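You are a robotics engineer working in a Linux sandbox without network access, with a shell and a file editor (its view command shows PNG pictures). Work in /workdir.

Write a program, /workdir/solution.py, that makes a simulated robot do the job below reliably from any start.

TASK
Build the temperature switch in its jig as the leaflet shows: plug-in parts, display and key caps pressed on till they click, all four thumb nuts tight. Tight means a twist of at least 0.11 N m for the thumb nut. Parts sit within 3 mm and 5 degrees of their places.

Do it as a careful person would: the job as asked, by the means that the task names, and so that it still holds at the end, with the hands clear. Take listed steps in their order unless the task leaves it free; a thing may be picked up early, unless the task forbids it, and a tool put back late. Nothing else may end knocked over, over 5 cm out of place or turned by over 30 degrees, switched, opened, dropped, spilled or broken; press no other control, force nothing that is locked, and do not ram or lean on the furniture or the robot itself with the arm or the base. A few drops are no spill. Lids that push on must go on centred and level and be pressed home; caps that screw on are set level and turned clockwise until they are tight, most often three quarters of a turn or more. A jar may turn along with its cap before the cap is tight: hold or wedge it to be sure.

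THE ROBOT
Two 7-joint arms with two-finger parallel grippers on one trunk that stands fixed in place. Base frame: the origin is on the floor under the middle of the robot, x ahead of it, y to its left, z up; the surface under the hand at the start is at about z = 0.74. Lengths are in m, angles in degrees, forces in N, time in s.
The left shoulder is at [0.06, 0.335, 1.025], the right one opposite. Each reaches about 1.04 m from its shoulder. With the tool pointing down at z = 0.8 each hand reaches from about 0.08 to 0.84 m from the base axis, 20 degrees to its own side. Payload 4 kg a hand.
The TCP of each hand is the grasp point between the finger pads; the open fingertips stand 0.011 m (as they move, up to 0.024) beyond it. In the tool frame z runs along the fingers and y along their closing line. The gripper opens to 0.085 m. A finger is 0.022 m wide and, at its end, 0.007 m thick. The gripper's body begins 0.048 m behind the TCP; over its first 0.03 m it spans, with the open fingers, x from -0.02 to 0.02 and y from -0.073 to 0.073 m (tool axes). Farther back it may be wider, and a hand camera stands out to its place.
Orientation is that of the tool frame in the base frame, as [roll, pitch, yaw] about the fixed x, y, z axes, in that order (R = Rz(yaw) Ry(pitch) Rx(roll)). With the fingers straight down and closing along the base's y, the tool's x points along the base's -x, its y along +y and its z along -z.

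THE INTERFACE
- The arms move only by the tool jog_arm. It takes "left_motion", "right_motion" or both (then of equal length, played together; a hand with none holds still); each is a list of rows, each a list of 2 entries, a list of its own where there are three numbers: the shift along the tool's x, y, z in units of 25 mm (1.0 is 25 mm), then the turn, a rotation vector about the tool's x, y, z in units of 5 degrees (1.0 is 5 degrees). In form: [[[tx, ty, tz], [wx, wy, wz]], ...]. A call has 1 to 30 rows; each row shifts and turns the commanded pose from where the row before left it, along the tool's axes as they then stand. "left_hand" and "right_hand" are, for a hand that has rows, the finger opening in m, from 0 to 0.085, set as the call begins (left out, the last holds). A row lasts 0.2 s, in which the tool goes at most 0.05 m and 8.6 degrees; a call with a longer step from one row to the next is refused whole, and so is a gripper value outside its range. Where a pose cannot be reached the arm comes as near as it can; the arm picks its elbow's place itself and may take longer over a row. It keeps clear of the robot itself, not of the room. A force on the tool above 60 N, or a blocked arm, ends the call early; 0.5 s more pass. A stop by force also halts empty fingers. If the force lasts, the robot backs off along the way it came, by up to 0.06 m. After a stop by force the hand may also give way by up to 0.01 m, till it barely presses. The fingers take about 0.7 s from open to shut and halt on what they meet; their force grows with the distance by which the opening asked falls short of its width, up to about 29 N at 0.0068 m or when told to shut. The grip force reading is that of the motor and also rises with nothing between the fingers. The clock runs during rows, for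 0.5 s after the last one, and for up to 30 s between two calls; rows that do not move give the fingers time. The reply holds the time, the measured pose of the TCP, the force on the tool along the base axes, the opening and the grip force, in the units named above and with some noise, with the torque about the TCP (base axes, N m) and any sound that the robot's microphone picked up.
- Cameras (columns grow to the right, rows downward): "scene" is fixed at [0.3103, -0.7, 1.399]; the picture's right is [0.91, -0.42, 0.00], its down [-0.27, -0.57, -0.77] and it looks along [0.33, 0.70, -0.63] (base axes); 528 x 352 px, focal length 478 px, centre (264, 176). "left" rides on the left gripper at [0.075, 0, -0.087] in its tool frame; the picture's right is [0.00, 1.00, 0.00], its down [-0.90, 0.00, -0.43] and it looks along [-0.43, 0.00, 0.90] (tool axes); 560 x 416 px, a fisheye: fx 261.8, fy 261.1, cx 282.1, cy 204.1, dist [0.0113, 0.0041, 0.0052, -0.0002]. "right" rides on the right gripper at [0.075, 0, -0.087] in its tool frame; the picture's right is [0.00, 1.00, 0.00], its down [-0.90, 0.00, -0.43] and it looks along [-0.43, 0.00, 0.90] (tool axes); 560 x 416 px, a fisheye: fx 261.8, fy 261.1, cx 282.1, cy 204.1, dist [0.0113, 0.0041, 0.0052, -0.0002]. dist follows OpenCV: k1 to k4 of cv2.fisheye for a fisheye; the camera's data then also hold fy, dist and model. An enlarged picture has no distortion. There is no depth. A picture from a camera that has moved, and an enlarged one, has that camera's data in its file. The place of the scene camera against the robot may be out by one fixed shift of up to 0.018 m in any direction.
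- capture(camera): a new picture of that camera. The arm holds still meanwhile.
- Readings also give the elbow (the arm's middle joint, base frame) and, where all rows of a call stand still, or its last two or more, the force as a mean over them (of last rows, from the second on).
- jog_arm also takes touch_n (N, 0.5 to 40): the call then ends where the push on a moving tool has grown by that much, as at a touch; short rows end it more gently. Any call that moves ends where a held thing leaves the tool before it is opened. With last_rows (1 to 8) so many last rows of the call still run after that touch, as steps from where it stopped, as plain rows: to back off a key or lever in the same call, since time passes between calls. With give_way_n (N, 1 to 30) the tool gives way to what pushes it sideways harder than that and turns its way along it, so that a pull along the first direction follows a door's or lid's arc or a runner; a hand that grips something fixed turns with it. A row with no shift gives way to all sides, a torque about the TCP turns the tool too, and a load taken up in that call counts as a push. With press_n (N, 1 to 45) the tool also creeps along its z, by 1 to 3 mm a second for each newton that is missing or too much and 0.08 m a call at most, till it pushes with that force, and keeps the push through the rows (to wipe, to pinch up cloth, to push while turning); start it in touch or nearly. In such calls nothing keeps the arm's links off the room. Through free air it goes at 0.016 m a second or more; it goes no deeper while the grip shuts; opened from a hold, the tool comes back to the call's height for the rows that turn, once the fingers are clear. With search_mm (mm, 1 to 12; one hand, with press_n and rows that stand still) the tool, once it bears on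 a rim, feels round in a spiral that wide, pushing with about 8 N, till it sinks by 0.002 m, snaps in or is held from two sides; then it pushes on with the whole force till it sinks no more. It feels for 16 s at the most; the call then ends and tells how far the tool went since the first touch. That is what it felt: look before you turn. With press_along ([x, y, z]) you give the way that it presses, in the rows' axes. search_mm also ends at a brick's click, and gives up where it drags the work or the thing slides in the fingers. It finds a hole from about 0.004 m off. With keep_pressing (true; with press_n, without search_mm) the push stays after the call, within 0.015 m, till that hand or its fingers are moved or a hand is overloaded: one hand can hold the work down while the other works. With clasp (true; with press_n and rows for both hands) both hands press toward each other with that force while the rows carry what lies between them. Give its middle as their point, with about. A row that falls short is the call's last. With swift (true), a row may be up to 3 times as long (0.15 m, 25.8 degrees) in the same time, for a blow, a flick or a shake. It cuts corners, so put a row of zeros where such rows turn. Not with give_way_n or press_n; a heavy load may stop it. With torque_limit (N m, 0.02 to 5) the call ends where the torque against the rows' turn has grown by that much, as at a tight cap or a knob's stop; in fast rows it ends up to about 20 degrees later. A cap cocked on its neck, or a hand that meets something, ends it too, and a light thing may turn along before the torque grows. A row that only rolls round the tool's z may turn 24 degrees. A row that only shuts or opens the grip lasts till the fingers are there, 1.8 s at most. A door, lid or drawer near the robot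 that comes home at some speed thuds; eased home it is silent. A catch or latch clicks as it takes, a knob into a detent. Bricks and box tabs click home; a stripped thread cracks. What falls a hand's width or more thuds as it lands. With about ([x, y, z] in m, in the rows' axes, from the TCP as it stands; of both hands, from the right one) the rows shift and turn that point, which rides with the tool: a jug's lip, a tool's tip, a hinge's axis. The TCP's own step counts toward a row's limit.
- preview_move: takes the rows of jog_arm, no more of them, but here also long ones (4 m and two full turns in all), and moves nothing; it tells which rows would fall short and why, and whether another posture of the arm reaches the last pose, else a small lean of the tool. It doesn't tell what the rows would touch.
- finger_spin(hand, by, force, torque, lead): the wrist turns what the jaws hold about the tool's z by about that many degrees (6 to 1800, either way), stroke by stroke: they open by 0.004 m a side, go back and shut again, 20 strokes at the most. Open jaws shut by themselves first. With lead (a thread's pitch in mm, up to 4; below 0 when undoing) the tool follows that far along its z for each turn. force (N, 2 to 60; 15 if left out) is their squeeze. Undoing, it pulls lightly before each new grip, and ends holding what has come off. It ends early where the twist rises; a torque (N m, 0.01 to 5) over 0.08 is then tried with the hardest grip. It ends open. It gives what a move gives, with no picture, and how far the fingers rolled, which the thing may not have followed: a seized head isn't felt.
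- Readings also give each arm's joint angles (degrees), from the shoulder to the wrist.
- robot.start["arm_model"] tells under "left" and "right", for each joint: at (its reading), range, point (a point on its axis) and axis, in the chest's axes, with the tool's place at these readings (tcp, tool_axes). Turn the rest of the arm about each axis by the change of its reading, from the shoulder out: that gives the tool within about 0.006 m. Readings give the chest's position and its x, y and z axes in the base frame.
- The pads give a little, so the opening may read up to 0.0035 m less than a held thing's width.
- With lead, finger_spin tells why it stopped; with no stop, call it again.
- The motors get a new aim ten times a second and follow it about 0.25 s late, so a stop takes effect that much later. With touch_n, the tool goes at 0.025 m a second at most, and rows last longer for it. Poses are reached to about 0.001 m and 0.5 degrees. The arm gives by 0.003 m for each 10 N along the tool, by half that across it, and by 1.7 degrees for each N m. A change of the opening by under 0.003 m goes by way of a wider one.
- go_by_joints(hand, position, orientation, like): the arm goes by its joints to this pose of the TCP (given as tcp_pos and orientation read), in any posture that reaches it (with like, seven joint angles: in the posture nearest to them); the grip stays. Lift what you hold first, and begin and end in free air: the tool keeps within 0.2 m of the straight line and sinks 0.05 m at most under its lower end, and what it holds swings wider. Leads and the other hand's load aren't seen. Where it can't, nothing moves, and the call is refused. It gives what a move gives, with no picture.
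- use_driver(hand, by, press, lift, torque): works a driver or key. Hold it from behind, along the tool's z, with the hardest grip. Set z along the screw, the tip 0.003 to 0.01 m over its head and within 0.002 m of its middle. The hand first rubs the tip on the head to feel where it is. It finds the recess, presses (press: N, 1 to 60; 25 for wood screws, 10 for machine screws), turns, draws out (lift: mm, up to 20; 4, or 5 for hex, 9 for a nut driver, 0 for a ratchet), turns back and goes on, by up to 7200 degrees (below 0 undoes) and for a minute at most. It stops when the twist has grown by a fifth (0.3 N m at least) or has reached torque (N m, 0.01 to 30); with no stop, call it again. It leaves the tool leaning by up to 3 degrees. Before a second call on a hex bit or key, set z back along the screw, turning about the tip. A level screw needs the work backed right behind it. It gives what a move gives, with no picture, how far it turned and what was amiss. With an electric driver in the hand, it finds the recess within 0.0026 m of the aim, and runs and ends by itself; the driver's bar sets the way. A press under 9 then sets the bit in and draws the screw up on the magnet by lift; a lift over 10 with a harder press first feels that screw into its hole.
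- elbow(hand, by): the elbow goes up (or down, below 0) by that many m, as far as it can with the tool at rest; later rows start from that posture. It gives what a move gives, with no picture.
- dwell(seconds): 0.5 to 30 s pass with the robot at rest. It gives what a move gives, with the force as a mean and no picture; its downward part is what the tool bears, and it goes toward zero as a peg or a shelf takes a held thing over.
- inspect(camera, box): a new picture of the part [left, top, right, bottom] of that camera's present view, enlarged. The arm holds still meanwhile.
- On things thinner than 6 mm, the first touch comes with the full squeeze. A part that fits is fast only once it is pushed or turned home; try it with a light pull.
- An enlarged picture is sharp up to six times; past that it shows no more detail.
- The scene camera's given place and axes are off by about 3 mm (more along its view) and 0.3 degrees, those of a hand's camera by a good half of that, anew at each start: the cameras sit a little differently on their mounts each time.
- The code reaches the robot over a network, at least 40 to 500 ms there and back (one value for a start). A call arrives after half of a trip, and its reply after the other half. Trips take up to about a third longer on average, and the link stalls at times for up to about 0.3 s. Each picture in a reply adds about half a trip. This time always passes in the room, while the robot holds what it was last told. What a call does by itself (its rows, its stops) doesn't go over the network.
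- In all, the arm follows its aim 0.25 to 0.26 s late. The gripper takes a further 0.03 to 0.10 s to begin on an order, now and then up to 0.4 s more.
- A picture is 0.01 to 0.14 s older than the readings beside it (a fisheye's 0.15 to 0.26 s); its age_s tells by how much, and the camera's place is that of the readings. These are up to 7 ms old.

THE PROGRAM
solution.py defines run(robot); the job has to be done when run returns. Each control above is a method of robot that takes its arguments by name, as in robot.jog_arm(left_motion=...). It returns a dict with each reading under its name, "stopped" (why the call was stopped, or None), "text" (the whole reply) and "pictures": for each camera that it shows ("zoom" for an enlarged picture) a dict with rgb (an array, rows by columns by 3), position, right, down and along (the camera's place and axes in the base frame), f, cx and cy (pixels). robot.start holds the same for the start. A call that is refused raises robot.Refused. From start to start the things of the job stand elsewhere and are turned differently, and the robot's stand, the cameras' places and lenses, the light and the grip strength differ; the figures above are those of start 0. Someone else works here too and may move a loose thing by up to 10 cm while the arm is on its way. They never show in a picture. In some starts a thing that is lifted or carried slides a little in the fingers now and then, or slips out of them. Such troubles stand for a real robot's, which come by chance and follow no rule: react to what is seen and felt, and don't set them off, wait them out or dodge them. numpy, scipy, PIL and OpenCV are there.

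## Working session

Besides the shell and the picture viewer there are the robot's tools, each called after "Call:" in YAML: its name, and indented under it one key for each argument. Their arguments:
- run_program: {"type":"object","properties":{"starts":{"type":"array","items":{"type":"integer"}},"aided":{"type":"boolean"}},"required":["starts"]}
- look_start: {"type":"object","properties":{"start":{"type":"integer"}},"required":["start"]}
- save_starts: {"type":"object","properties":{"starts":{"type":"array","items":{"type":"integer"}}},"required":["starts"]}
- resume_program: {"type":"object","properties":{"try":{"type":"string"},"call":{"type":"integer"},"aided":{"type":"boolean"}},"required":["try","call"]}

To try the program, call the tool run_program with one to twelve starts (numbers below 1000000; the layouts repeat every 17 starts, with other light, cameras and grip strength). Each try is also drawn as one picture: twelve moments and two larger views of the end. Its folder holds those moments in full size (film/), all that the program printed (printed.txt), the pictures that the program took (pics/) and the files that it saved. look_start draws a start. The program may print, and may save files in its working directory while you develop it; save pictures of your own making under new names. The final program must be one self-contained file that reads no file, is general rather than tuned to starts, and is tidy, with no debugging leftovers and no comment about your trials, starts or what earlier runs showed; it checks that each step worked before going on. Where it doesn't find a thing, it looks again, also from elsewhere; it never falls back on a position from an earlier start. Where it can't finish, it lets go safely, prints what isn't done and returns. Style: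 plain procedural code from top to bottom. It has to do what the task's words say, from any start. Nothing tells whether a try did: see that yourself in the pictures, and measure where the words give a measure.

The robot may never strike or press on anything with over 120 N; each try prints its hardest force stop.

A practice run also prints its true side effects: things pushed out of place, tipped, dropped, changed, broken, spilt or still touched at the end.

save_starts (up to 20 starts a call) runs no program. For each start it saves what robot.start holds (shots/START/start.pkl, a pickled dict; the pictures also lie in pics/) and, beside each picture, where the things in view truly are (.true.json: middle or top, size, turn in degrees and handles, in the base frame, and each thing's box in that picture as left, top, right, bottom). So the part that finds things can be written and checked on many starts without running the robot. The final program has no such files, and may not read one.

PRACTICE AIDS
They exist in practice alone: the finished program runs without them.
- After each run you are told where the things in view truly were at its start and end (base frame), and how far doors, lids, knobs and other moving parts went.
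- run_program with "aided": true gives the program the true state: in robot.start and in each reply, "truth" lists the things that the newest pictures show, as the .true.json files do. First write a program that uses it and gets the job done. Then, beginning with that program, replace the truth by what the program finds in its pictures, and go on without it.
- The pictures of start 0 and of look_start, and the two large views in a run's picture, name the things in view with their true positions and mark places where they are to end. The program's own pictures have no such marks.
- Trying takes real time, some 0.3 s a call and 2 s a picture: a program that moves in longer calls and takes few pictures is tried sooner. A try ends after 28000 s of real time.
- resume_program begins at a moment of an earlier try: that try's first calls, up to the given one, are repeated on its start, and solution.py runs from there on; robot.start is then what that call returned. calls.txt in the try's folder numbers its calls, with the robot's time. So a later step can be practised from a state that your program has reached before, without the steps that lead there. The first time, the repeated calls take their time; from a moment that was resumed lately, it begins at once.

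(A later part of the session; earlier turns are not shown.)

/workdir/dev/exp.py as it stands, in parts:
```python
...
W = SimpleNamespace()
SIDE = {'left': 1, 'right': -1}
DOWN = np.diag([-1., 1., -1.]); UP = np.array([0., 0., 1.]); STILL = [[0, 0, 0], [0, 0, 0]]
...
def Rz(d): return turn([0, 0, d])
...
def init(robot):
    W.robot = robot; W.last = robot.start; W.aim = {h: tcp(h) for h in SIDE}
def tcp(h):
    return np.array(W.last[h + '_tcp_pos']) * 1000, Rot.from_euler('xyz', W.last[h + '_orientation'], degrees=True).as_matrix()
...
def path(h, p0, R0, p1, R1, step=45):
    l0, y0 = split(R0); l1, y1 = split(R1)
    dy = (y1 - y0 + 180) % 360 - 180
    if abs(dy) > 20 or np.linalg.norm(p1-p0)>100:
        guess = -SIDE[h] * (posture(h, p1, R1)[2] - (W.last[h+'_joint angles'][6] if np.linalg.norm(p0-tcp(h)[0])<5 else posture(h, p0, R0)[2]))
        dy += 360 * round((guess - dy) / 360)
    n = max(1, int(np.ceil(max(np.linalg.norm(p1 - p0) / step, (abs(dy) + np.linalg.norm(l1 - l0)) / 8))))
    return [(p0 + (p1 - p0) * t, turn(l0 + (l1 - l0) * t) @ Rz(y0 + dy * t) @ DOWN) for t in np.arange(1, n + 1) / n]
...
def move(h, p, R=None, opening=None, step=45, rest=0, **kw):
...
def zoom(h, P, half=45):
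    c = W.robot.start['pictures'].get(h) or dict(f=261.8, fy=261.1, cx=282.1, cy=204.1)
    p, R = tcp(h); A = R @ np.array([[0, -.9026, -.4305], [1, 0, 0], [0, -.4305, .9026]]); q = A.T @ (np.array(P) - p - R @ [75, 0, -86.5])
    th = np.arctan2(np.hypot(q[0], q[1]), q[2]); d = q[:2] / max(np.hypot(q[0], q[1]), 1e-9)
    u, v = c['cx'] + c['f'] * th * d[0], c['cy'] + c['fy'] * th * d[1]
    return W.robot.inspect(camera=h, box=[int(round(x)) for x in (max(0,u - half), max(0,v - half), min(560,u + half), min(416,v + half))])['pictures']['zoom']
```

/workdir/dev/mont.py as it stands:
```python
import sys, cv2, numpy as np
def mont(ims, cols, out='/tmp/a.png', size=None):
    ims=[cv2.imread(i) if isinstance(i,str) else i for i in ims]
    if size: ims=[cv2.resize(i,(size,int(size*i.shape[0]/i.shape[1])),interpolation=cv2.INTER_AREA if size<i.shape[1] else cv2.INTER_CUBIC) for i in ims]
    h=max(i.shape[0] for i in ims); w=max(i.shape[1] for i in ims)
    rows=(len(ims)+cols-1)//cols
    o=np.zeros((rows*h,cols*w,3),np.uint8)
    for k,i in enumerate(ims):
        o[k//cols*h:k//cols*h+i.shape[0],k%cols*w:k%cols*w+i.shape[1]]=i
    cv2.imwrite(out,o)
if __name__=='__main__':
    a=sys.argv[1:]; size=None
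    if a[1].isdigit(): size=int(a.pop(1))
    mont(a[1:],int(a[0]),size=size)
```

View /tmp/a.png

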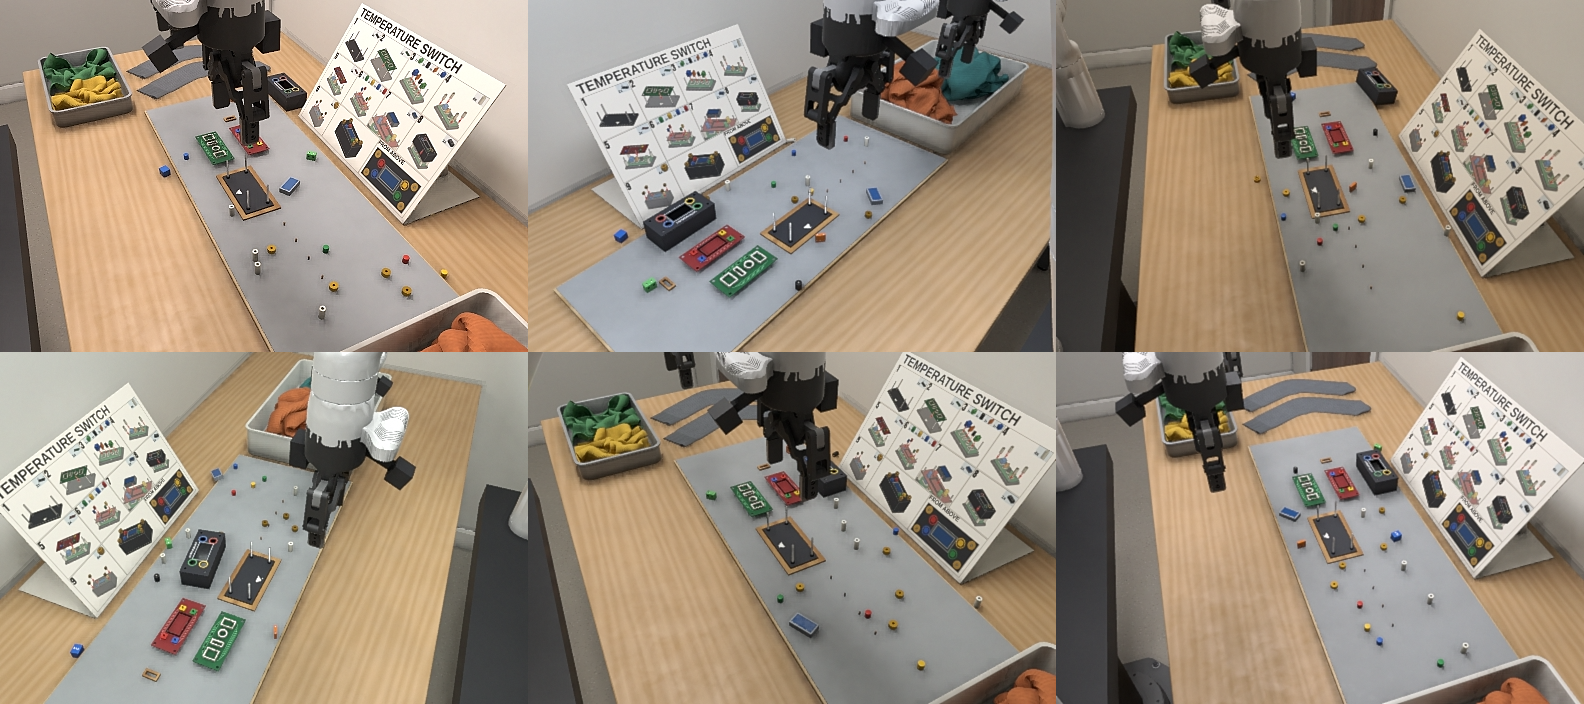

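```bash
cd /workdir && cat > dev/truths.py <<'EOF'
import json,glob,numpy as np
def truth(s):
    out={}
    for f in sorted(glob.glob(f'/workdir/shots/{s}/pics/*.true.json')):
        t=json.load(open(f))
        for x in t['things']:
            out[(x['name'],tuple(x['centre']))]=x
    return list(out.values())
if __name__=='__main__':
    short={'power board':'PB','board pillar':'pil','display board':'DB','case cover':'COV','plug-in relay':'rel','blade fuse':'fus','buzzer':'buz','output connector':'con','display module':'dis','key cap':'cap','thumb nut':'nut'}
    for s in range(17):
        T=truth(s); T.sort(key=lambda x:x['name'])
        print(s,' '.join(f"{short.get(x['name'],x['name'])}({x['centre'][0]*1000:.0f},{x['centre'][1]*1000:.0f}"+(f",y{x['yaw']:.0f}" if x['name'] in('case cover',) else '')+(f",T{x['tilt']}" if x.get('tilt') else '')+(',t' if x['foot_top_z'][0]<.745 else '')+')' for x in T if x['name'] in short and x['name']!='display board'))
EOF
python3 dev/truths.py; cat shots/0/pics/000_scene.true.json | python3 -c "import json,sys; d=json.load(sys.stdin); print([k for k in d]); print([v for k,v in d.items() if k!='things'])"
```

```text
0 fus(700,311) pil(523,-226) pil(531,-199) pil(537,-78) pil(576,-347) buz(656,307) COV(839,287,y-89,t) dis(673,-56) cap(763,-313) cap(514,130) cap(809,-359,t) cap(651,-234) con(762,12) rel(459,110,T90,t) PB(580,130)
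1 fus(727,201) pil(486,-32) pil(765,74) pil(593,-194) pil(591,-225) buz(667,-5) COV(756,353,y15) dis(548,-47) cap(809,-204,t) cap(516,217) cap(590,-139) cap(716,-182) con(722,127) rel(587,419) PB(580,230)
2 fus(660,382) pil(667,137) pil(522,108) pil(523,-95) pil(769,124) buz(693,14) COV(842,381,y-87,t) dis(703,-187) cap(690,64) cap(770,45) cap(497,5) cap(716,-278) con(755,168) rel(505,143) PB(580,230)
3 fus(532,80) pil(810,-147,T116,t) pil(662,-36) pil(778,90) pil(658,-250) buz(488,192) COV(755,230,y-90) dis(529,-94) cap(707,-233) cap(761,-102) cap(636,-16) cap(713,17) con(675,359) rel(827,321,T90,t) PB(580,230)
4 fus(762,268) pil(812,-336,t) pil(753,-39) pil(690,-172) pil(565,-184) buz(668,255) COV(755,130,y-90) dis(520,-38) cap(588,-269) cap(669,-66) cap(532,-93) cap(705,-245) con(667,213) rel(847,265,t) PB(580,130)
5 fus(653,-93) pil(712,-34) pil(507,-267) pil(559,-162) pil(795,-252) buz(760,77) COV(823,261,y-82,T11,t) dis(771,-106) cap(551,-216) cap(495,-139) cap(741,-421) cap(589,-189) con(530,63) rel(591,273) PB(580,80)
6 fus(494,176) pil(778,97) pil(543,-38) pil(767,10) pil(598,-223) buz(764,146) COV(695,71,y100) dis(811,-219,T17,t) cap(737,-164) cap(779,-265) cap(705,-210) cap(689,-245) con(793,51) rel(810,343,t) PB(580,230)
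7 fus(743,264) pil(811,-311,t) pil(732,27) pil(700,-99) pil(707,-42) buz(848,214,T90,t) COV(755,130,y-90) dis(519,-217) cap(625,-247) cap(794,-100) cap(640,-366) cap(510,-149) con(508,181) rel(711,300) PB(580,130)
8 fus(763,246) pil(721,-95) pil(494,-98) pil(537,-59) pil(530,-32) buz(594,314) COV(755,130,y-90) dis(680,-35) cap(516,-157) cap(596,-127) cap(755,-257) cap(499,77) con(575,216) rel(695,295) PB(580,130)
9 fus(563,-89) pil(742,-214) pil(754,-306) pil(761,-420) pil(723,-41) buz(622,164) COV(805,80,y-90) dis(565,13) cap(624,-273) cap(628,-358) cap(618,-325) cap(710,-430) con(863,202,t) rel(764,-130) PB(630,80)
10 fus(510,107) pil(706,-311) pil(647,-126) pil(547,0) pil(616,-400) buz(683,190) COV(755,80,y-90) dis(765,-249) cap(667,-63) cap(569,-290) cap(575,-260) cap(504,-230) con(517,-13) rel(662,276) PB(580,80)
11 fus(731,54) pil(769,-128) pil(743,-125) pil(656,-70) pil(693,-260) buz(651,107) COV(755,230,y-90) dis(846,389,t) cap(602,-31) cap(784,-202) cap(567,-119) cap(772,146) con(666,148) rel(712,319) PB(580,230)
12 fus(769,160) pil(692,-260) pil(526,-11) pil(668,33) pil(524,41) buz(529,216) COV(672,419,y-170) dis(636,-100) cap(771,-218) cap(782,-111) cap(744,-109) cap(743,-182) con(489,219) rel(524,91) PB(580,230)
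13 fus(816,254,t) pil(651,-320) pil(576,-77) pil(651,-11) pil(715,-115) buz(588,380) COV(755,180,y-90) dis(561,-123) cap(738,70) cap(732,-186) cap(673,-179) cap(688,-3) con(740,345) rel(510,136) PB(580,180)
14 fus(712,118) pil(531,-6) pil(716,-44) pil(766,-224) pil(573,-239) buz(661,100) COV(755,230,y-90) dis(490,255) cap(504,132) cap(657,133) cap(753,10) cap(591,-33) con(692,401) rel(705,354) PB(580,230)
15 fus(779,269) pil(500,84) pil(751,41) pil(598,-233) pil(630,-219) buz(704,123) COV(677,412,y-22) dis(490,-62) cap(756,190) cap(786,-76) cap(644,-256) con(778,95) rel(731,244) PB(580,230) nut(535,-139)
16 fus(566,320) pil(711,12) pil(535,-48) pil(654,-160) pil(681,-166) buz(516,122) COV(756,399,y8) dis(733,214) cap(734,-262) cap(507,239) cap(754,-172) cap(740,-4) con(718,257) rel(779,318) PB(580,230)
['time_s', 'things']
[0.0]
```

```bash
cd /workdir && cat > solution.py <<'EOF'
import sys, os
sys.path.insert(0, '/workdir/dev')
from exp import *
def aimbox(h,P,half):
    return zoom(h,P,half)
def run(robot):
    init(robot); data=[]
    for h in ('left','right'):
        s=SIDE[h]; o='right' if h=='left' else 'left'
        if h=='left': move(o,[450,-380,1020],Rz(-60)@DOWN)
        R=Rz(90*s)@DOWN
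        for cy in (70,300):
            move(h,[650,s*(cy+75),1010],R,85,rest=1)
            for x in (540,765):
                c=zoom(h,[x,s*(cy+40),750],105)
                data.append(dict(h=h,pic=c,tcp=tcp(h),truth=W.last.get('truth')))
        if h=='left': move(h,[450,380,1020],Rz(60)@DOWN)
    pickle.dump(data,open('data.pkl','wb'))
EOF
```

```text
(no output)
```

Call:
run_program:
  starts: [0,3,5,6,7,9]
  aided: true

```text
start 0: the program ran to its end; ended at 14 s after 14 calls; force stops 0; side effects: none; picture: runs/013_start0/film.png
truly, at the start (base frame, m): power board middle [0.58, 0.13, 0.763], turned -90.0 degrees; board pillar middle [0.523, -0.226, 0.762], turned 101.0 degrees; board pillar middle [0.531, -0.199, 0.762], turned -62.0 degrees; board pillar middle [0.537, -0.078, 0.762], turned -109.0 degrees; board pillar middle [0.576, -0.347, 0.762], turned 176.0 degrees; display board middle [0.664, 0.13, 0.765], turned -90.0 degrees; case cover middle [0.839, 0.287, 0.76], turned -89.0 degrees; plug-in relay middle [0.459, 0.11, 0.748], turned -15.0 degrees; blade fuse middle [0.7, 0.311, 0.76], turned -140.0 degrees; buzzer middle [0.656, 0.307, 0.758], turned 50.0 degrees; output connector middle [0.762, 0.012, 0.759], turned -133.0 degrees; display module middle [0.673, -0.056, 0.757], turned -148.0 degrees; key cap middle [0.763, -0.313, 0.757], turned 161.0 degrees; key cap middle [0.514, 0.13, 0.757], turned 160.0 degrees; key cap middle [0.809, -0.359, 0.746], turned -108.0 degrees; key cap middle [0.651, -0.234, 0.757], turned -139.0 degrees
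truly, at the end (base frame, m): power board middle [0.58, 0.13, 0.763], turned -90.0 degrees; board pillar middle [0.523, -0.226, 0.762], turned 101.0 degrees; board pillar middle [0.531, -0.199, 0.762], turned -62.0 degrees; board pillar middle [0.537, -0.078, 0.762], turned -109.0 degrees; board pillar middle [0.576, -0.347, 0.762], turned 176.0 degrees; display board middle [0.664, 0.13, 0.765], turned -90.0 degrees; case cover middle [0.839, 0.287, 0.76], turned -89.0 degrees; plug-in relay middle [0.459, 0.11, 0.748], turned -15.0 degrees; blade fuse middle [0.7, 0.311, 0.76], turned -140.0 degrees; buzzer middle [0.656, 0.307, 0.758], turned 50.0 degrees; output connector middle [0.762, 0.012, 0.759], turned -133.0 degrees; display module middle [0.673, -0.056, 0.757], turned -148.0 degrees; key cap middle [0.763, -0.313, 0.757], turned 161.0 degrees; key cap middle [0.514, 0.13, 0.757], turned 160.0 degrees; key cap middle [0.809, -0.359, 0.746], turned -108.0 degrees; key cap middle [0.651, -0.234, 0.757], turned -139.0 degrees

start 3: the program ran to its end; ended at 14 s after 14 calls; force stops 0; side effects: none; picture: runs/013_start3/film.png
truly, at the start (base frame, m): power board middle [0.58, 0.23, 0.763], turned -90.0 degrees; board pillar middle [0.81, -0.147, 0.749], turned 106.0 degrees; board pillar middle [0.662, -0.036, 0.762], turned 129.0 degrees; board pillar middle [0.778, 0.09, 0.762], turned -118.0 degrees; board pillar middle [0.658, -0.25, 0.762], turned -135.0 degrees; display board middle [0.664, 0.23, 0.765], turned -90.0 degrees; case cover middle [0.755, 0.23, 0.771], turned -90.0 degrees; plug-in relay middle [0.827, 0.321, 0.748], turned 52.0 degrees; blade fuse middle [0.532, 0.08, 0.76], turned 142.0 degrees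; buzzer middle [0.488, 0.192, 0.758], turned 140.0 degrees; output connector middle [0.675, 0.359, 0.759], turned 175.0 degrees; display module middle [0.529, -0.094, 0.757], turned 140.0 degrees; key cap middle [0.707, -0.233, 0.757], turned 56.0 degrees; key cap middle [0.761, -0.102, 0.757], turned 0.0 degrees; key cap middle [0.636, -0.016, 0.757], turned 89.0 degrees; key cap middle [0.713, 0.017, 0.757], turned 77.0 degrees
truly, at the end (base frame, m): power board middle [0.58, 0.23, 0.763], turned -90.0 degrees; board pillar middle [0.81, -0.147, 0.749], turned 106.0 degrees; board pillar middle [0.662, -0.036, 0.762], turned 129.0 degrees; board pillar middle [0.778, 0.09, 0.762], turned -118.0 degrees; board pillar middle [0.658, -0.25, 0.762], turned -135.0 degrees; display board middle [0.664, 0.23, 0.765], turned -90.0 degrees; case cover middle [0.755, 0.23, 0.771], turned -90.0 degrees; plug-in relay middle [0.827, 0.321, 0.748], turned 52.0 degrees; blade fuse middle [0.532, 0.08, 0.76], turned 142.0 degrees; buzzer middle [0.488, 0.192, 0.758], turned 140.0 degrees; output connector middle [0.675, 0.359, 0.759], turned 175.0 degrees; display module middle [0.529, -0.094, 0.757], turned 140.0 degrees; key cap middle [0.707, -0.233, 0.757], turned 56.0 degrees; key cap middle [0.761, -0.102, 0.757], turned 0.0 degrees; key cap middle [0.636, -0.016, 0.757], turned 89.0 degrees; key cap middle [0.713, 0.017, 0.757], turned 77.0 degrees

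start 5: the program ran to its end; ended at 18 s after 14 calls; force stops 0; side effects: none; picture: runs/013_start5/film.png
truly, at the start (base frame, m): power board middle [0.58, 0.08, 0.763], turned -90.0 degrees; board pillar middle [0.712, -0.034, 0.762], turned 151.0 degrees; board pillar middle [0.507, -0.267, 0.762], turned 121.0 degrees; board pillar middle [0.559, -0.162, 0.762], turned 163.0 degrees; board pillar middle [0.795, -0.252, 0.762], turned -121.0 degrees; display board middle [0.664, 0.08, 0.765], turned -90.0 degrees; case cover middle [0.823, 0.261, 0.766], turned -82.0 degrees; plug-in relay middle [0.591, 0.273, 0.759], turned -41.0 degrees; blade fuse middle [0.653, -0.093, 0.76], turned 123.0 degrees; buzzer middle [0.76, 0.077, 0.758], turned -133.0 degrees; output connector middle [0.53, 0.063, 0.759], turned 76.0 degrees; display module middle [0.771, -0.106, 0.757], turned -95.0 degrees; key cap middle [0.551, -0.216, 0.757], turned -167.0 degrees; key cap middle [0.495, -0.139, 0.757], turned 42.0 degrees; key cap middle [0.741, -0.421, 0.757], turned 40.0 degrees; key cap middle [0.589, -0.189, 0.757], turned 6.0 degrees
truly, at the end (base frame, m): power board middle [0.58, 0.08, 0.763], turned -90.0 degrees; board pillar middle [0.712, -0.034, 0.762], turned 151.0 degrees; board pillar middle [0.507, -0.267, 0.762], turned 121.0 degrees; board pillar middle [0.559, -0.162, 0.762], turned 163.0 degrees; board pillar middle [0.795, -0.252, 0.762], turned -121.0 degrees; display board middle [0.664, 0.08, 0.765], turned -90.0 degrees; case cover middle [0.823, 0.261, 0.766], turned -82.0 degrees; plug-in relay middle [0.591, 0.273, 0.759], turned -41.0 degrees; blade fuse middle [0.653, -0.093, 0.76], turned 123.0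 degrees; buzzer middle [0.76, 0.077, 0.758], turned -133.0 degrees; output connector middle [0.53, 0.063, 0.759], turned 76.0 degrees; display module middle [0.771, -0.106, 0.757], turned -95.0 degrees; key cap middle [0.551, -0.216, 0.757], turned -167.0 degrees; key cap middle [0.495, -0.139, 0.757], turned 42.0 degrees; key cap middle [0.741, -0.421, 0.757], turned 40.0 degrees; key cap middle [0.589, -0.189, 0.757], turned 6.0 degrees

start 6: the program ran to its end; ended at 21 s after 14 calls; force stops 0; side effects: none; picture: runs/013_start6/film.png
truly, at the start (base frame, m): power board middle [0.58, 0.23, 0.763], turned -90.0 degrees; board pillar middle [0.778, 0.097, 0.762], turned -117.0 degrees; board pillar middle [0.543, -0.038, 0.762], turned -138.0 degrees; board pillar middle [0.767, 0.01, 0.762], turned 145.0 degrees; board pillar middle [0.598, -0.223, 0.762], turned -24.0 degrees; display board middle [0.664, 0.23, 0.765], turned -90.0 degrees; case cover middle [0.695, 0.071, 0.771], turned 100.0 degrees; plug-in relay middle [0.81, 0.343, 0.748], turned 12.0 degrees; blade fuse middle [0.494, 0.176, 0.76], turned -157.0 degrees; buzzer middle [0.764, 0.146, 0.758], turned 155.0 degrees; output connector middle [0.793, 0.051, 0.759], turned -138.0 degrees; display module middle [0.811, -0.219, 0.752], turned 129.0 degrees; key cap middle [0.737, -0.164, 0.757], turned -163.0 degrees; key cap middle [0.779, -0.265, 0.757], turned -82.0 degrees; key cap middle [0.705, -0.21, 0.757], turned 44.0 degrees; key cap middle [0.689, -0.245, 0.757], turned 69.0 degrees
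truly, at the end (base frame, m): power board middle [0.58, 0.23, 0.763], turned -90.0 degrees; board pillar middle [0.778, 0.097, 0.762], turned -117.0 degrees; board pillar middle [0.543, -0.038, 0.762], turned -138.0 degrees; board pillar middle [0.767, 0.01, 0.762], turned 145.0 degrees; board pillar middle [0.598, -0.223, 0.762], turned -24.0 degrees; display board middle [0.664, 0.23, 0.765], turned -90.0 degrees; case cover middle [0.695, 0.071, 0.771], turned 100.0 degrees; plug-in relay middle [0.81, 0.343, 0.748], turned 12.0 degrees; blade fuse middle [0.494, 0.176, 0.76], turned -157.0 degrees; buzzer middle [0.764, 0.146, 0.758], turned 155.0 degrees; output connector middle [0.793, 0.051, 0.759], turned -138.0 degrees; display module middle [0.811, -0.219, 0.752], turned 129.0 degrees; key cap middle [0.737, -0.164, 0.757], turned -163.0 degrees; key cap middle [0.779, -0.265, 0.757], turned -82.0 degrees; key cap middle [0.705, -0.21, 0.757], turned 44.0 degrees; key cap middle [0.689, -0.245, 0.757], turned 69.0 degrees

start 7: the program ran to its end; ended at 15 s after 14 calls; force stops 0; side effects: none; picture: runs/013_start7/film.png
truly, at the start (base frame, m): power board middle [0.58, 0.13, 0.763], turned -90.0 degrees; board pillar middle [0.811, -0.311, 0.751], turned -112.0 degrees; board pillar middle [0.732, 0.027, 0.762], turned 32.0 degrees; board pillar middle [0.7, -0.099, 0.762], turned -167.0 degrees; board pillar middle [0.707, -0.042, 0.762], turned 83.0 degrees; display board middle [0.664, 0.13, 0.765], turned -90.0 degrees; case cover middle [0.755, 0.13, 0.771], turned -90.0 degrees; plug-in relay middle [0.711, 0.3, 0.759], turned 11.0 degrees; blade fuse middle [0.743, 0.264, 0.76], turned -167.0 degrees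; buzzer middle [0.848, 0.214, 0.746], turned -70.0 degrees; output connector middle [0.508, 0.181, 0.759], turned -135.0 degrees; display module middle [0.519, -0.217, 0.757], turned 116.0 degrees; key cap middle [0.625, -0.247, 0.757], turned 104.0 degrees; key cap middle [0.794, -0.1, 0.757], turned -58.0 degrees; key cap middle [0.64, -0.366, 0.757], turned 67.0 degrees; key cap middle [0.51, -0.149, 0.757], turned -41.0 degrees
truly, at the end (base frame, m): power board middle [0.58, 0.13, 0.763], turned -90.0 degrees; board pillar middle [0.811, -0.311, 0.751], turned -112.0 degrees; board pillar middle [0.732, 0.027, 0.762], turned 32.0 degrees; board pillar middle [0.7, -0.099, 0.762], turned -167.0 degrees; board pillar middle [0.707, -0.042, 0.762], turned 83.0 degrees; display board middle [0.664, 0.13, 0.765], turned -90.0 degrees; case cover middle [0.755, 0.13, 0.771], turned -90.0 degrees; plug-in relay middle [0.711, 0.3, 0.759], turned 11.0 degrees; blade fuse middle [0.743, 0.264, 0.76], turned -167.0 degrees; buzzer middle [0.848, 0.214, 0.746], turned -70.0 degrees; output connector middle [0.508, 0.181, 0.759], turned -135.0 degrees; display module middle [0.519, -0.217, 0.757], turned 116.0 degrees; key cap middle [0.625, -0.247, 0.757], turned 104.0 degrees; key cap middle [0.794, -0.1, 0.757], turned -58.0 degrees; key cap middle [0.64, -0.366, 0.757], turned 67.0 degrees; key cap middle [0.51, -0.149, 0.757], turned -41.0 degrees

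start 9: the program ran to its end; ended at 16 s after 14 calls; force stops 0; side effects: none; picture: runs/013_start9/film.png
truly, at the start (base frame, m): power board middle [0.63, 0.08, 0.763], turned -90.0 degrees; board pillar middle [0.742, -0.214, 0.762], turned -152.0 degrees; board pillar middle [0.754, -0.306, 0.762], turned -17.0 degrees; board pillar middle [0.761, -0.42, 0.762], turned -67.0 degrees; board pillar middle [0.723, -0.041, 0.762], turned 4.0 degrees; display board middle [0.714, 0.08, 0.765], turned -90.0 degrees; case cover middle [0.805, 0.08, 0.771], turned -90.0 degrees; plug-in relay middle [0.764, -0.13, 0.759], turned 99.0 degrees; blade fuse middle [0.563, -0.089, 0.76], turned -85.0 degrees; buzzer middle [0.622, 0.164, 0.758], turned -84.0 degrees; output connector middle [0.863, 0.202, 0.748], turned 30.0 degrees; display module middle [0.565, 0.013, 0.757], turned 133.0 degrees; key cap middle [0.624, -0.273, 0.757], turned 71.0 degrees; key cap middle [0.628, -0.358, 0.757], turned 126.0 degrees; key cap middle [0.618, -0.325, 0.757], turned 125.0 degrees; key cap middle [0.71, -0.43, 0.757], turned -143.0 degrees
truly, at the end (base frame, m): power board middle [0.63, 0.08, 0.763], turned -90.0 degrees; board pillar middle [0.742, -0.214, 0.762], turned -152.0 degrees; board pillar middle [0.754, -0.306, 0.762], turned -17.0 degrees; board pillar middle [0.761, -0.42, 0.762], turned -67.0 degrees; board pillar middle [0.723, -0.041, 0.762], turned 4.0 degrees; display board middle [0.714, 0.08, 0.765], turned -90.0 degrees; case cover middle [0.805, 0.08, 0.771], turned -90.0 degrees; plug-in relay middle [0.764, -0.13, 0.759], turned 99.0 degrees; blade fuse middle [0.563, -0.089, 0.76], turned -85.0 degrees;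 buzzer middle [0.622, 0.164, 0.758], turned -84.0 degrees; output connector middle [0.863, 0.202, 0.748], turned 30.0 degrees; display module middle [0.565, 0.013, 0.757], turned 133.0 degrees; key cap middle [0.624, -0.273, 0.757], turned 71.0 degrees; key cap middle [0.628, -0.358, 0.757], turned 126.0 degrees; key cap middle [0.618, -0.325, 0.757], turned 125.0 degrees; key cap middle [0.71, -0.43, 0.757], turned -143.0 degrees
```

```bash
ls /workdir/runs
```

```text
002_start0
003_start0
004_start0
005_start0
006_start8
007_start8
008_start8
009_start9
010_start8
011_start8
012_start8
013_start0
013_start3
013_start5
013_start6
013_start7
013_start9
```

```bash
cd /workdir && for d in runs/013_*; do stat -c '%y %n' $d/film.png $d/data.pkl; done; python3 dev/mont.py 4 480 runs/013_start3/pics/*zoom*.png; ls runs/013_start3/pics
```

```text
1970-01-01 00:00:00.000000000 +0000 runs/013_start0/film.png
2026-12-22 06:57:06.747559523 +0000 runs/013_start0/data.pkl
1970-01-01 00:00:00.000000000 +0000 runs/013_start3/film.png
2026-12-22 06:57:08.313028073 +0000 runs/013_start3/data.pkl
1970-01-01 00:00:00.000000000 +0000 runs/013_start5/film.png
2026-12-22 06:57:41.171560782 +0000 runs/013_start5/data.pkl
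1970-01-01 00:00:00.000000000 +0000 runs/013_start6/film.png
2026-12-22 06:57:11.471559696 +0000 runs/013_start6/data.pkl
1970-01-01 00:00:00.000000000 +0000 runs/013_start7/film.png
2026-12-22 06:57:06.659559520 +0000 runs/013_start7/data.pkl
1970-01-01 00:00:00.000000000 +0000 runs/013_start9/film.png
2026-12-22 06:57:39.294053986 +0000 runs/013_start9/data.pkl
000_left.json
000_left.png
000_right.json
000_right.png
000_scene.json
000_scene.png
004_zoom.json
004_zoom.png
005_zoom.json
005_zoom.png
007_zoom.json
007_zoom.png
008_zoom.json
008_zoom.png
012_zoom.json
012_zoom.png
013_zoom.json
013_zoom.png
015_zoom.json
015_zoom.png
016_zoom.json
016_zoom.png
```

View /tmp/a.png

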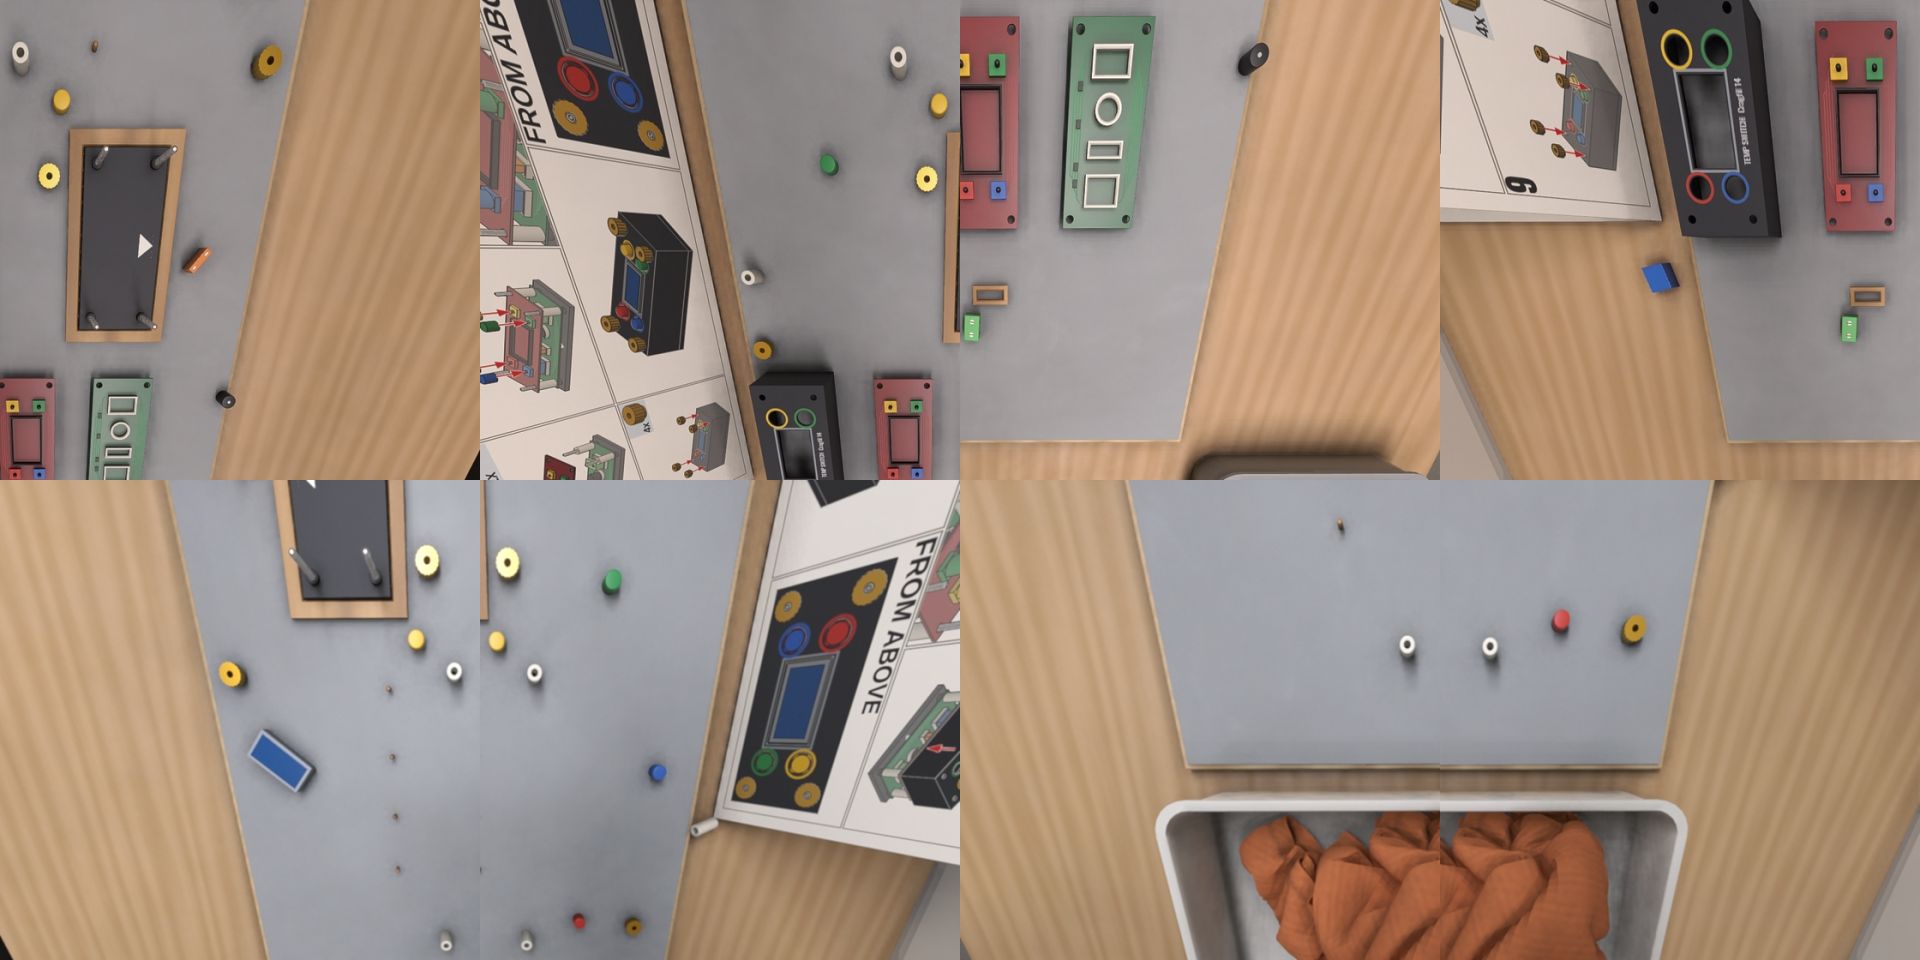

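```bash
cd /workdir
python3 -c "
import pickle,numpy as np
np.set_printoptions(precision=3,suppress=True,linewidth=200)
for s in range(17):
    d=pickle.load(open(f'shots/{s}/start.pkl','rb'))
    print(s,d['chest position'],np.array(d['chest axes'])[0],d['left_tcp_pos'],d['left_orientation'],d['right_tcp_pos'],d['right_orientation'],list(d['pictures']), d['pictures']['left']['f'])
d=pickle.load(open('shots/0/start.pkl','rb'))
for j in d['arm_model']['left']['joints'] if isinstance(d['arm_model']['left'],dict) and 'joints' in d['arm_model']['left'] else d['arm_model']['left']: print(j)
print({k:v for k,v in d['pictures']['left'].items() if k!='rgb'})
"

```

```text
0 [-0.0, 0.0, 1.0248] [1. 0. 0.] [0.5204, 0.1566, 1.0261] [-180.0, 0.0, -180.0] [0.4931, -0.2289, 1.0698] [180.0, 0.1, 180.0] ['scene', 'right', 'left'] 261.8
1 [0.0001, -0.0, 1.0248] [1. 0. 0.] [0.4993, 0.2147, 1.0182] [-180.0, 0.0, -179.9] [0.4168, -0.194, 1.081] [180.0, 0.0, 180.0] ['scene', 'right', 'left'] 261.8
2 [0.0001, 0.0002, 1.0248] [1. 0. 0.] [0.4696, 0.2727, 1.091] [179.9, 0.1, -180.0] [0.5356, -0.0899, 1.0189] [-180.0, 0.1, -180.0] ['scene', 'right', 'left'] 261.8
3 [-0.0001, -0.0001, 1.025] [1. 0. 0.] [0.4288, 0.1656, 1.0839] [-180.0, 0.0, -180.0] [0.4805, -0.2542, 1.01] [180.0, 0.0, 180.0] ['scene', 'right', 'left'] 261.8
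4 [0.0, -0.0, 1.0248] [1. 0. 0.] [0.4437, 0.1207, 1.0672] [180.0, 0.0, 180.0] [0.4916, -0.2322, 1.0544] [-180.0, 0.1, 180.0] ['scene', 'right', 'left'] 261.8
5 [-0.0001, 0.0001, 1.0249] [1. 0. 0.] [0.4402, 0.1323, 1.0441] [180.0, 0.0, 180.0] [0.4835, -0.2483, 1.0632] [-180.0, 0.1, 180.0] ['scene', 'right', 'left'] 261.8
6 [0.0002, -0.0002, 1.025] [1. 0. 0.] [0.4262, 0.1723, 1.0622] [180.0, 0.0, -180.0] [0.5114, -0.1843, 0.9894] [180.0, 0.1, 180.0] ['scene', 'right', 'left'] 261.8
7 [0.0001, -0.0001, 1.0249] [1. 0. 0.] [0.492, 0.2306, 1.0195] [-180.0, 0.0, -180.0] [0.5105, -0.1864, 1.0432] [-180.0, 0.0, -180.0] ['scene', 'right', 'left'] 261.8
8 [0.0002, 0.0, 1.0248] [1. 0. 0.] [0.434, 0.1523, 1.0807] [180.0, 0.0, -180.0] [0.4921, -0.2309, 1.0281] [-180.0, 0.0, -180.0] ['scene', 'right', 'left'] 261.8
9 [-0.0001, 0.0, 1.0248] [1. 0. 0.] [0.5027, 0.2058, 1.005] [180.0, 0.0, 180.0] [0.4076, -0.2132, 1.0955] [-180.0, 0.0, -180.0] ['scene', 'right', 'left'] 261.8
10 [-0.0001, 0.0, 1.0247] [1. 0. 0.] [0.3733, 0.0456, 1.0538] [-179.9, 0.0, 180.0] [0.4006, -0.2255, 1.0918] [-180.0, 0.0, -180.0] ['scene', 'right', 'left'] 261.8
11 [-0.0002, -0.0001, 1.0248] [1. 0. 0.] [0.4801, 0.2545, 1.0347] [180.0, 0.0, -180.0] [0.5106, -0.1863, 1.0066] [180.0, 0.1, -180.0] ['scene', 'right', 'left'] 261.8
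12 [-0.0001, 0.0001, 1.0249] [1. 0. 0.] [0.4956, 0.2229, 1.0283] [-180.0, 0.0, -180.0] [0.4519, -0.0853, 1.0783] [180.0, 0.0, -180.0] ['scene', 'right', 'left'] 261.8
13 [-0.0001, 0.0001, 1.0248] [1. 0. 0.] [0.4682, 0.276, 1.0628] [179.9, 0.0, 180.0] [0.5088, -0.191, 1.0053] [180.0, 0.0, -180.0] ['scene', 'right', 'left'] 261.8
14 [0.0003, 0.0, 1.0248] [1. 0. 0.] [0.5048, 0.2019, 0.9955] [-180.0, 0.0, -180.0] [0.44, -0.1335, 1.0894] [-180.0, 0.0, 180.0] ['scene', 'right', 'left'] 261.8
15 [-0.0002, -0.0001, 1.0246] [1. 0. 0.] [0.4812, 0.2527, 1.0347] [-180.0, 0.0, 180.0] [0.436, -0.1463, 1.0475] [-180.0, 0.0, -180.0] ['scene', 'right', 'left'] 261.8
16 [0.0001, 0.0, 1.025] [1. 0. 0.] [0.4863, 0.2426, 0.9913] [180.0, 0.0, -180.0] [0.4343, -0.1503, 1.0664] [180.0, 0.0, 180.0] ['scene', 'right', 'left'] 261.8
at
range
point
axis
slides
tcp
tool_axes
{'position': array([0.445, 0.157, 1.113]), 'right': array([-0.001,  1.   , -0.001]), 'down': array([0.903, 0.001, 0.43 ]), 'along': array([ 0.43 ,  0.   , -0.903]), 'f': 261.8, 'cx': 282.1, 'cy': 204.1, 'fy': 261.1, 'dist': array([ 0.011,  0.004,  0.005, -0.   ]), 'model': 'fisheye', 'age_s': 0.253}
```

```bash
cd /workdir && python3 -c "
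import pickle,numpy as np
np.set_printoptions(precision=3,suppress=True,linewidth=200)
d=pickle.load(open('shots/0/start.pkl','rb'))
m=d['arm_model']['left']
for k in m: print(k,np.array(m[k]).round(3).tolist())
"; ls runs/011_start8/pics runs/012_start8/pics | head -60; python3 dev/mont.py 6 320 $(ls runs/006_start8/pics/*zoom.png | tail -24)
```

```text
at [-2.63, 31.4, -40.19, 75.25, 19.94, 80.35, 143.33]
range [[-175.0, 175.0], [-126.0, 126.0], [-175.0, 175.0], [2.0, 145.0], [-175.0, 175.0], [-117.0, 117.0], [-175.0, 175.0]]
point [[0.06, 0.33, -0.128], [0.06, 0.335, 0.0], [0.169, 0.347, 0.18], [0.275, 0.347, 0.361], [0.437, 0.219, 0.328], [0.52, 0.157, 0.311], [0.52, 0.156, 0.143]]
axis [[0.0, 0.0, -1.0], [-0.046, 0.999, 0.0], [0.52, 0.024, 0.854], [0.515, 0.788, -0.336], [0.791, -0.588, -0.168], [0.597, 0.802, -0.0], [0.0, -0.0, -1.0]]
runs/011_start8/pics:
000_left.json
000_left.png
000_right.json
000_right.png
000_scene.json
000_scene.png
024_zoom.json
024_zoom.png
054_zoom.json
054_zoom.png
082_zoom.json
082_zoom.png
110_zoom.json
110_zoom.png
137_zoom.json
137_zoom.png
144_zoom.json
144_zoom.png
160_zoom.json
160_zoom.png
182_zoom.json
182_zoom.png
199_zoom.json
199_zoom.png
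221_zoom.json
221_zoom.png

runs/012_start8/pics:
244_zoom.json
244_zoom.png
265_zoom.json
265_zoom.png
290_zoom.json
290_zoom.png
313_zoom.json
313_zoom.png
331_zoom.json
331_zoom.png
355_zoom.json
355_zoom.png
367_zoom.json
367_zoom.png
371_zoom.json
371_zoom.png
385_zoom.json
385_zoom.png
390_zoom.json
390_zoom.png
393_zoom.json
393_zoom.png
396_zoom.json
396_zoom.png
401_zoom.json
401_zoom.png
405_zoom.json
405_zoom.png
420_zoom.json
420_zoom.png
425_zoom.jsonTraceback (most recent call last):
  File "<string>", line 6, in <module>
    for k in m: print(k,np.array(m[k]).round(3).tolist())
                        ~~~~~~~~~~~~~~~~~~~~^^^
numpy._core._exceptions._UFuncOutputCastingError: Cannot cast ufunc 'multiply' output from dtype('float64') to dtype('bool') with casting rule 'same_kind'
```

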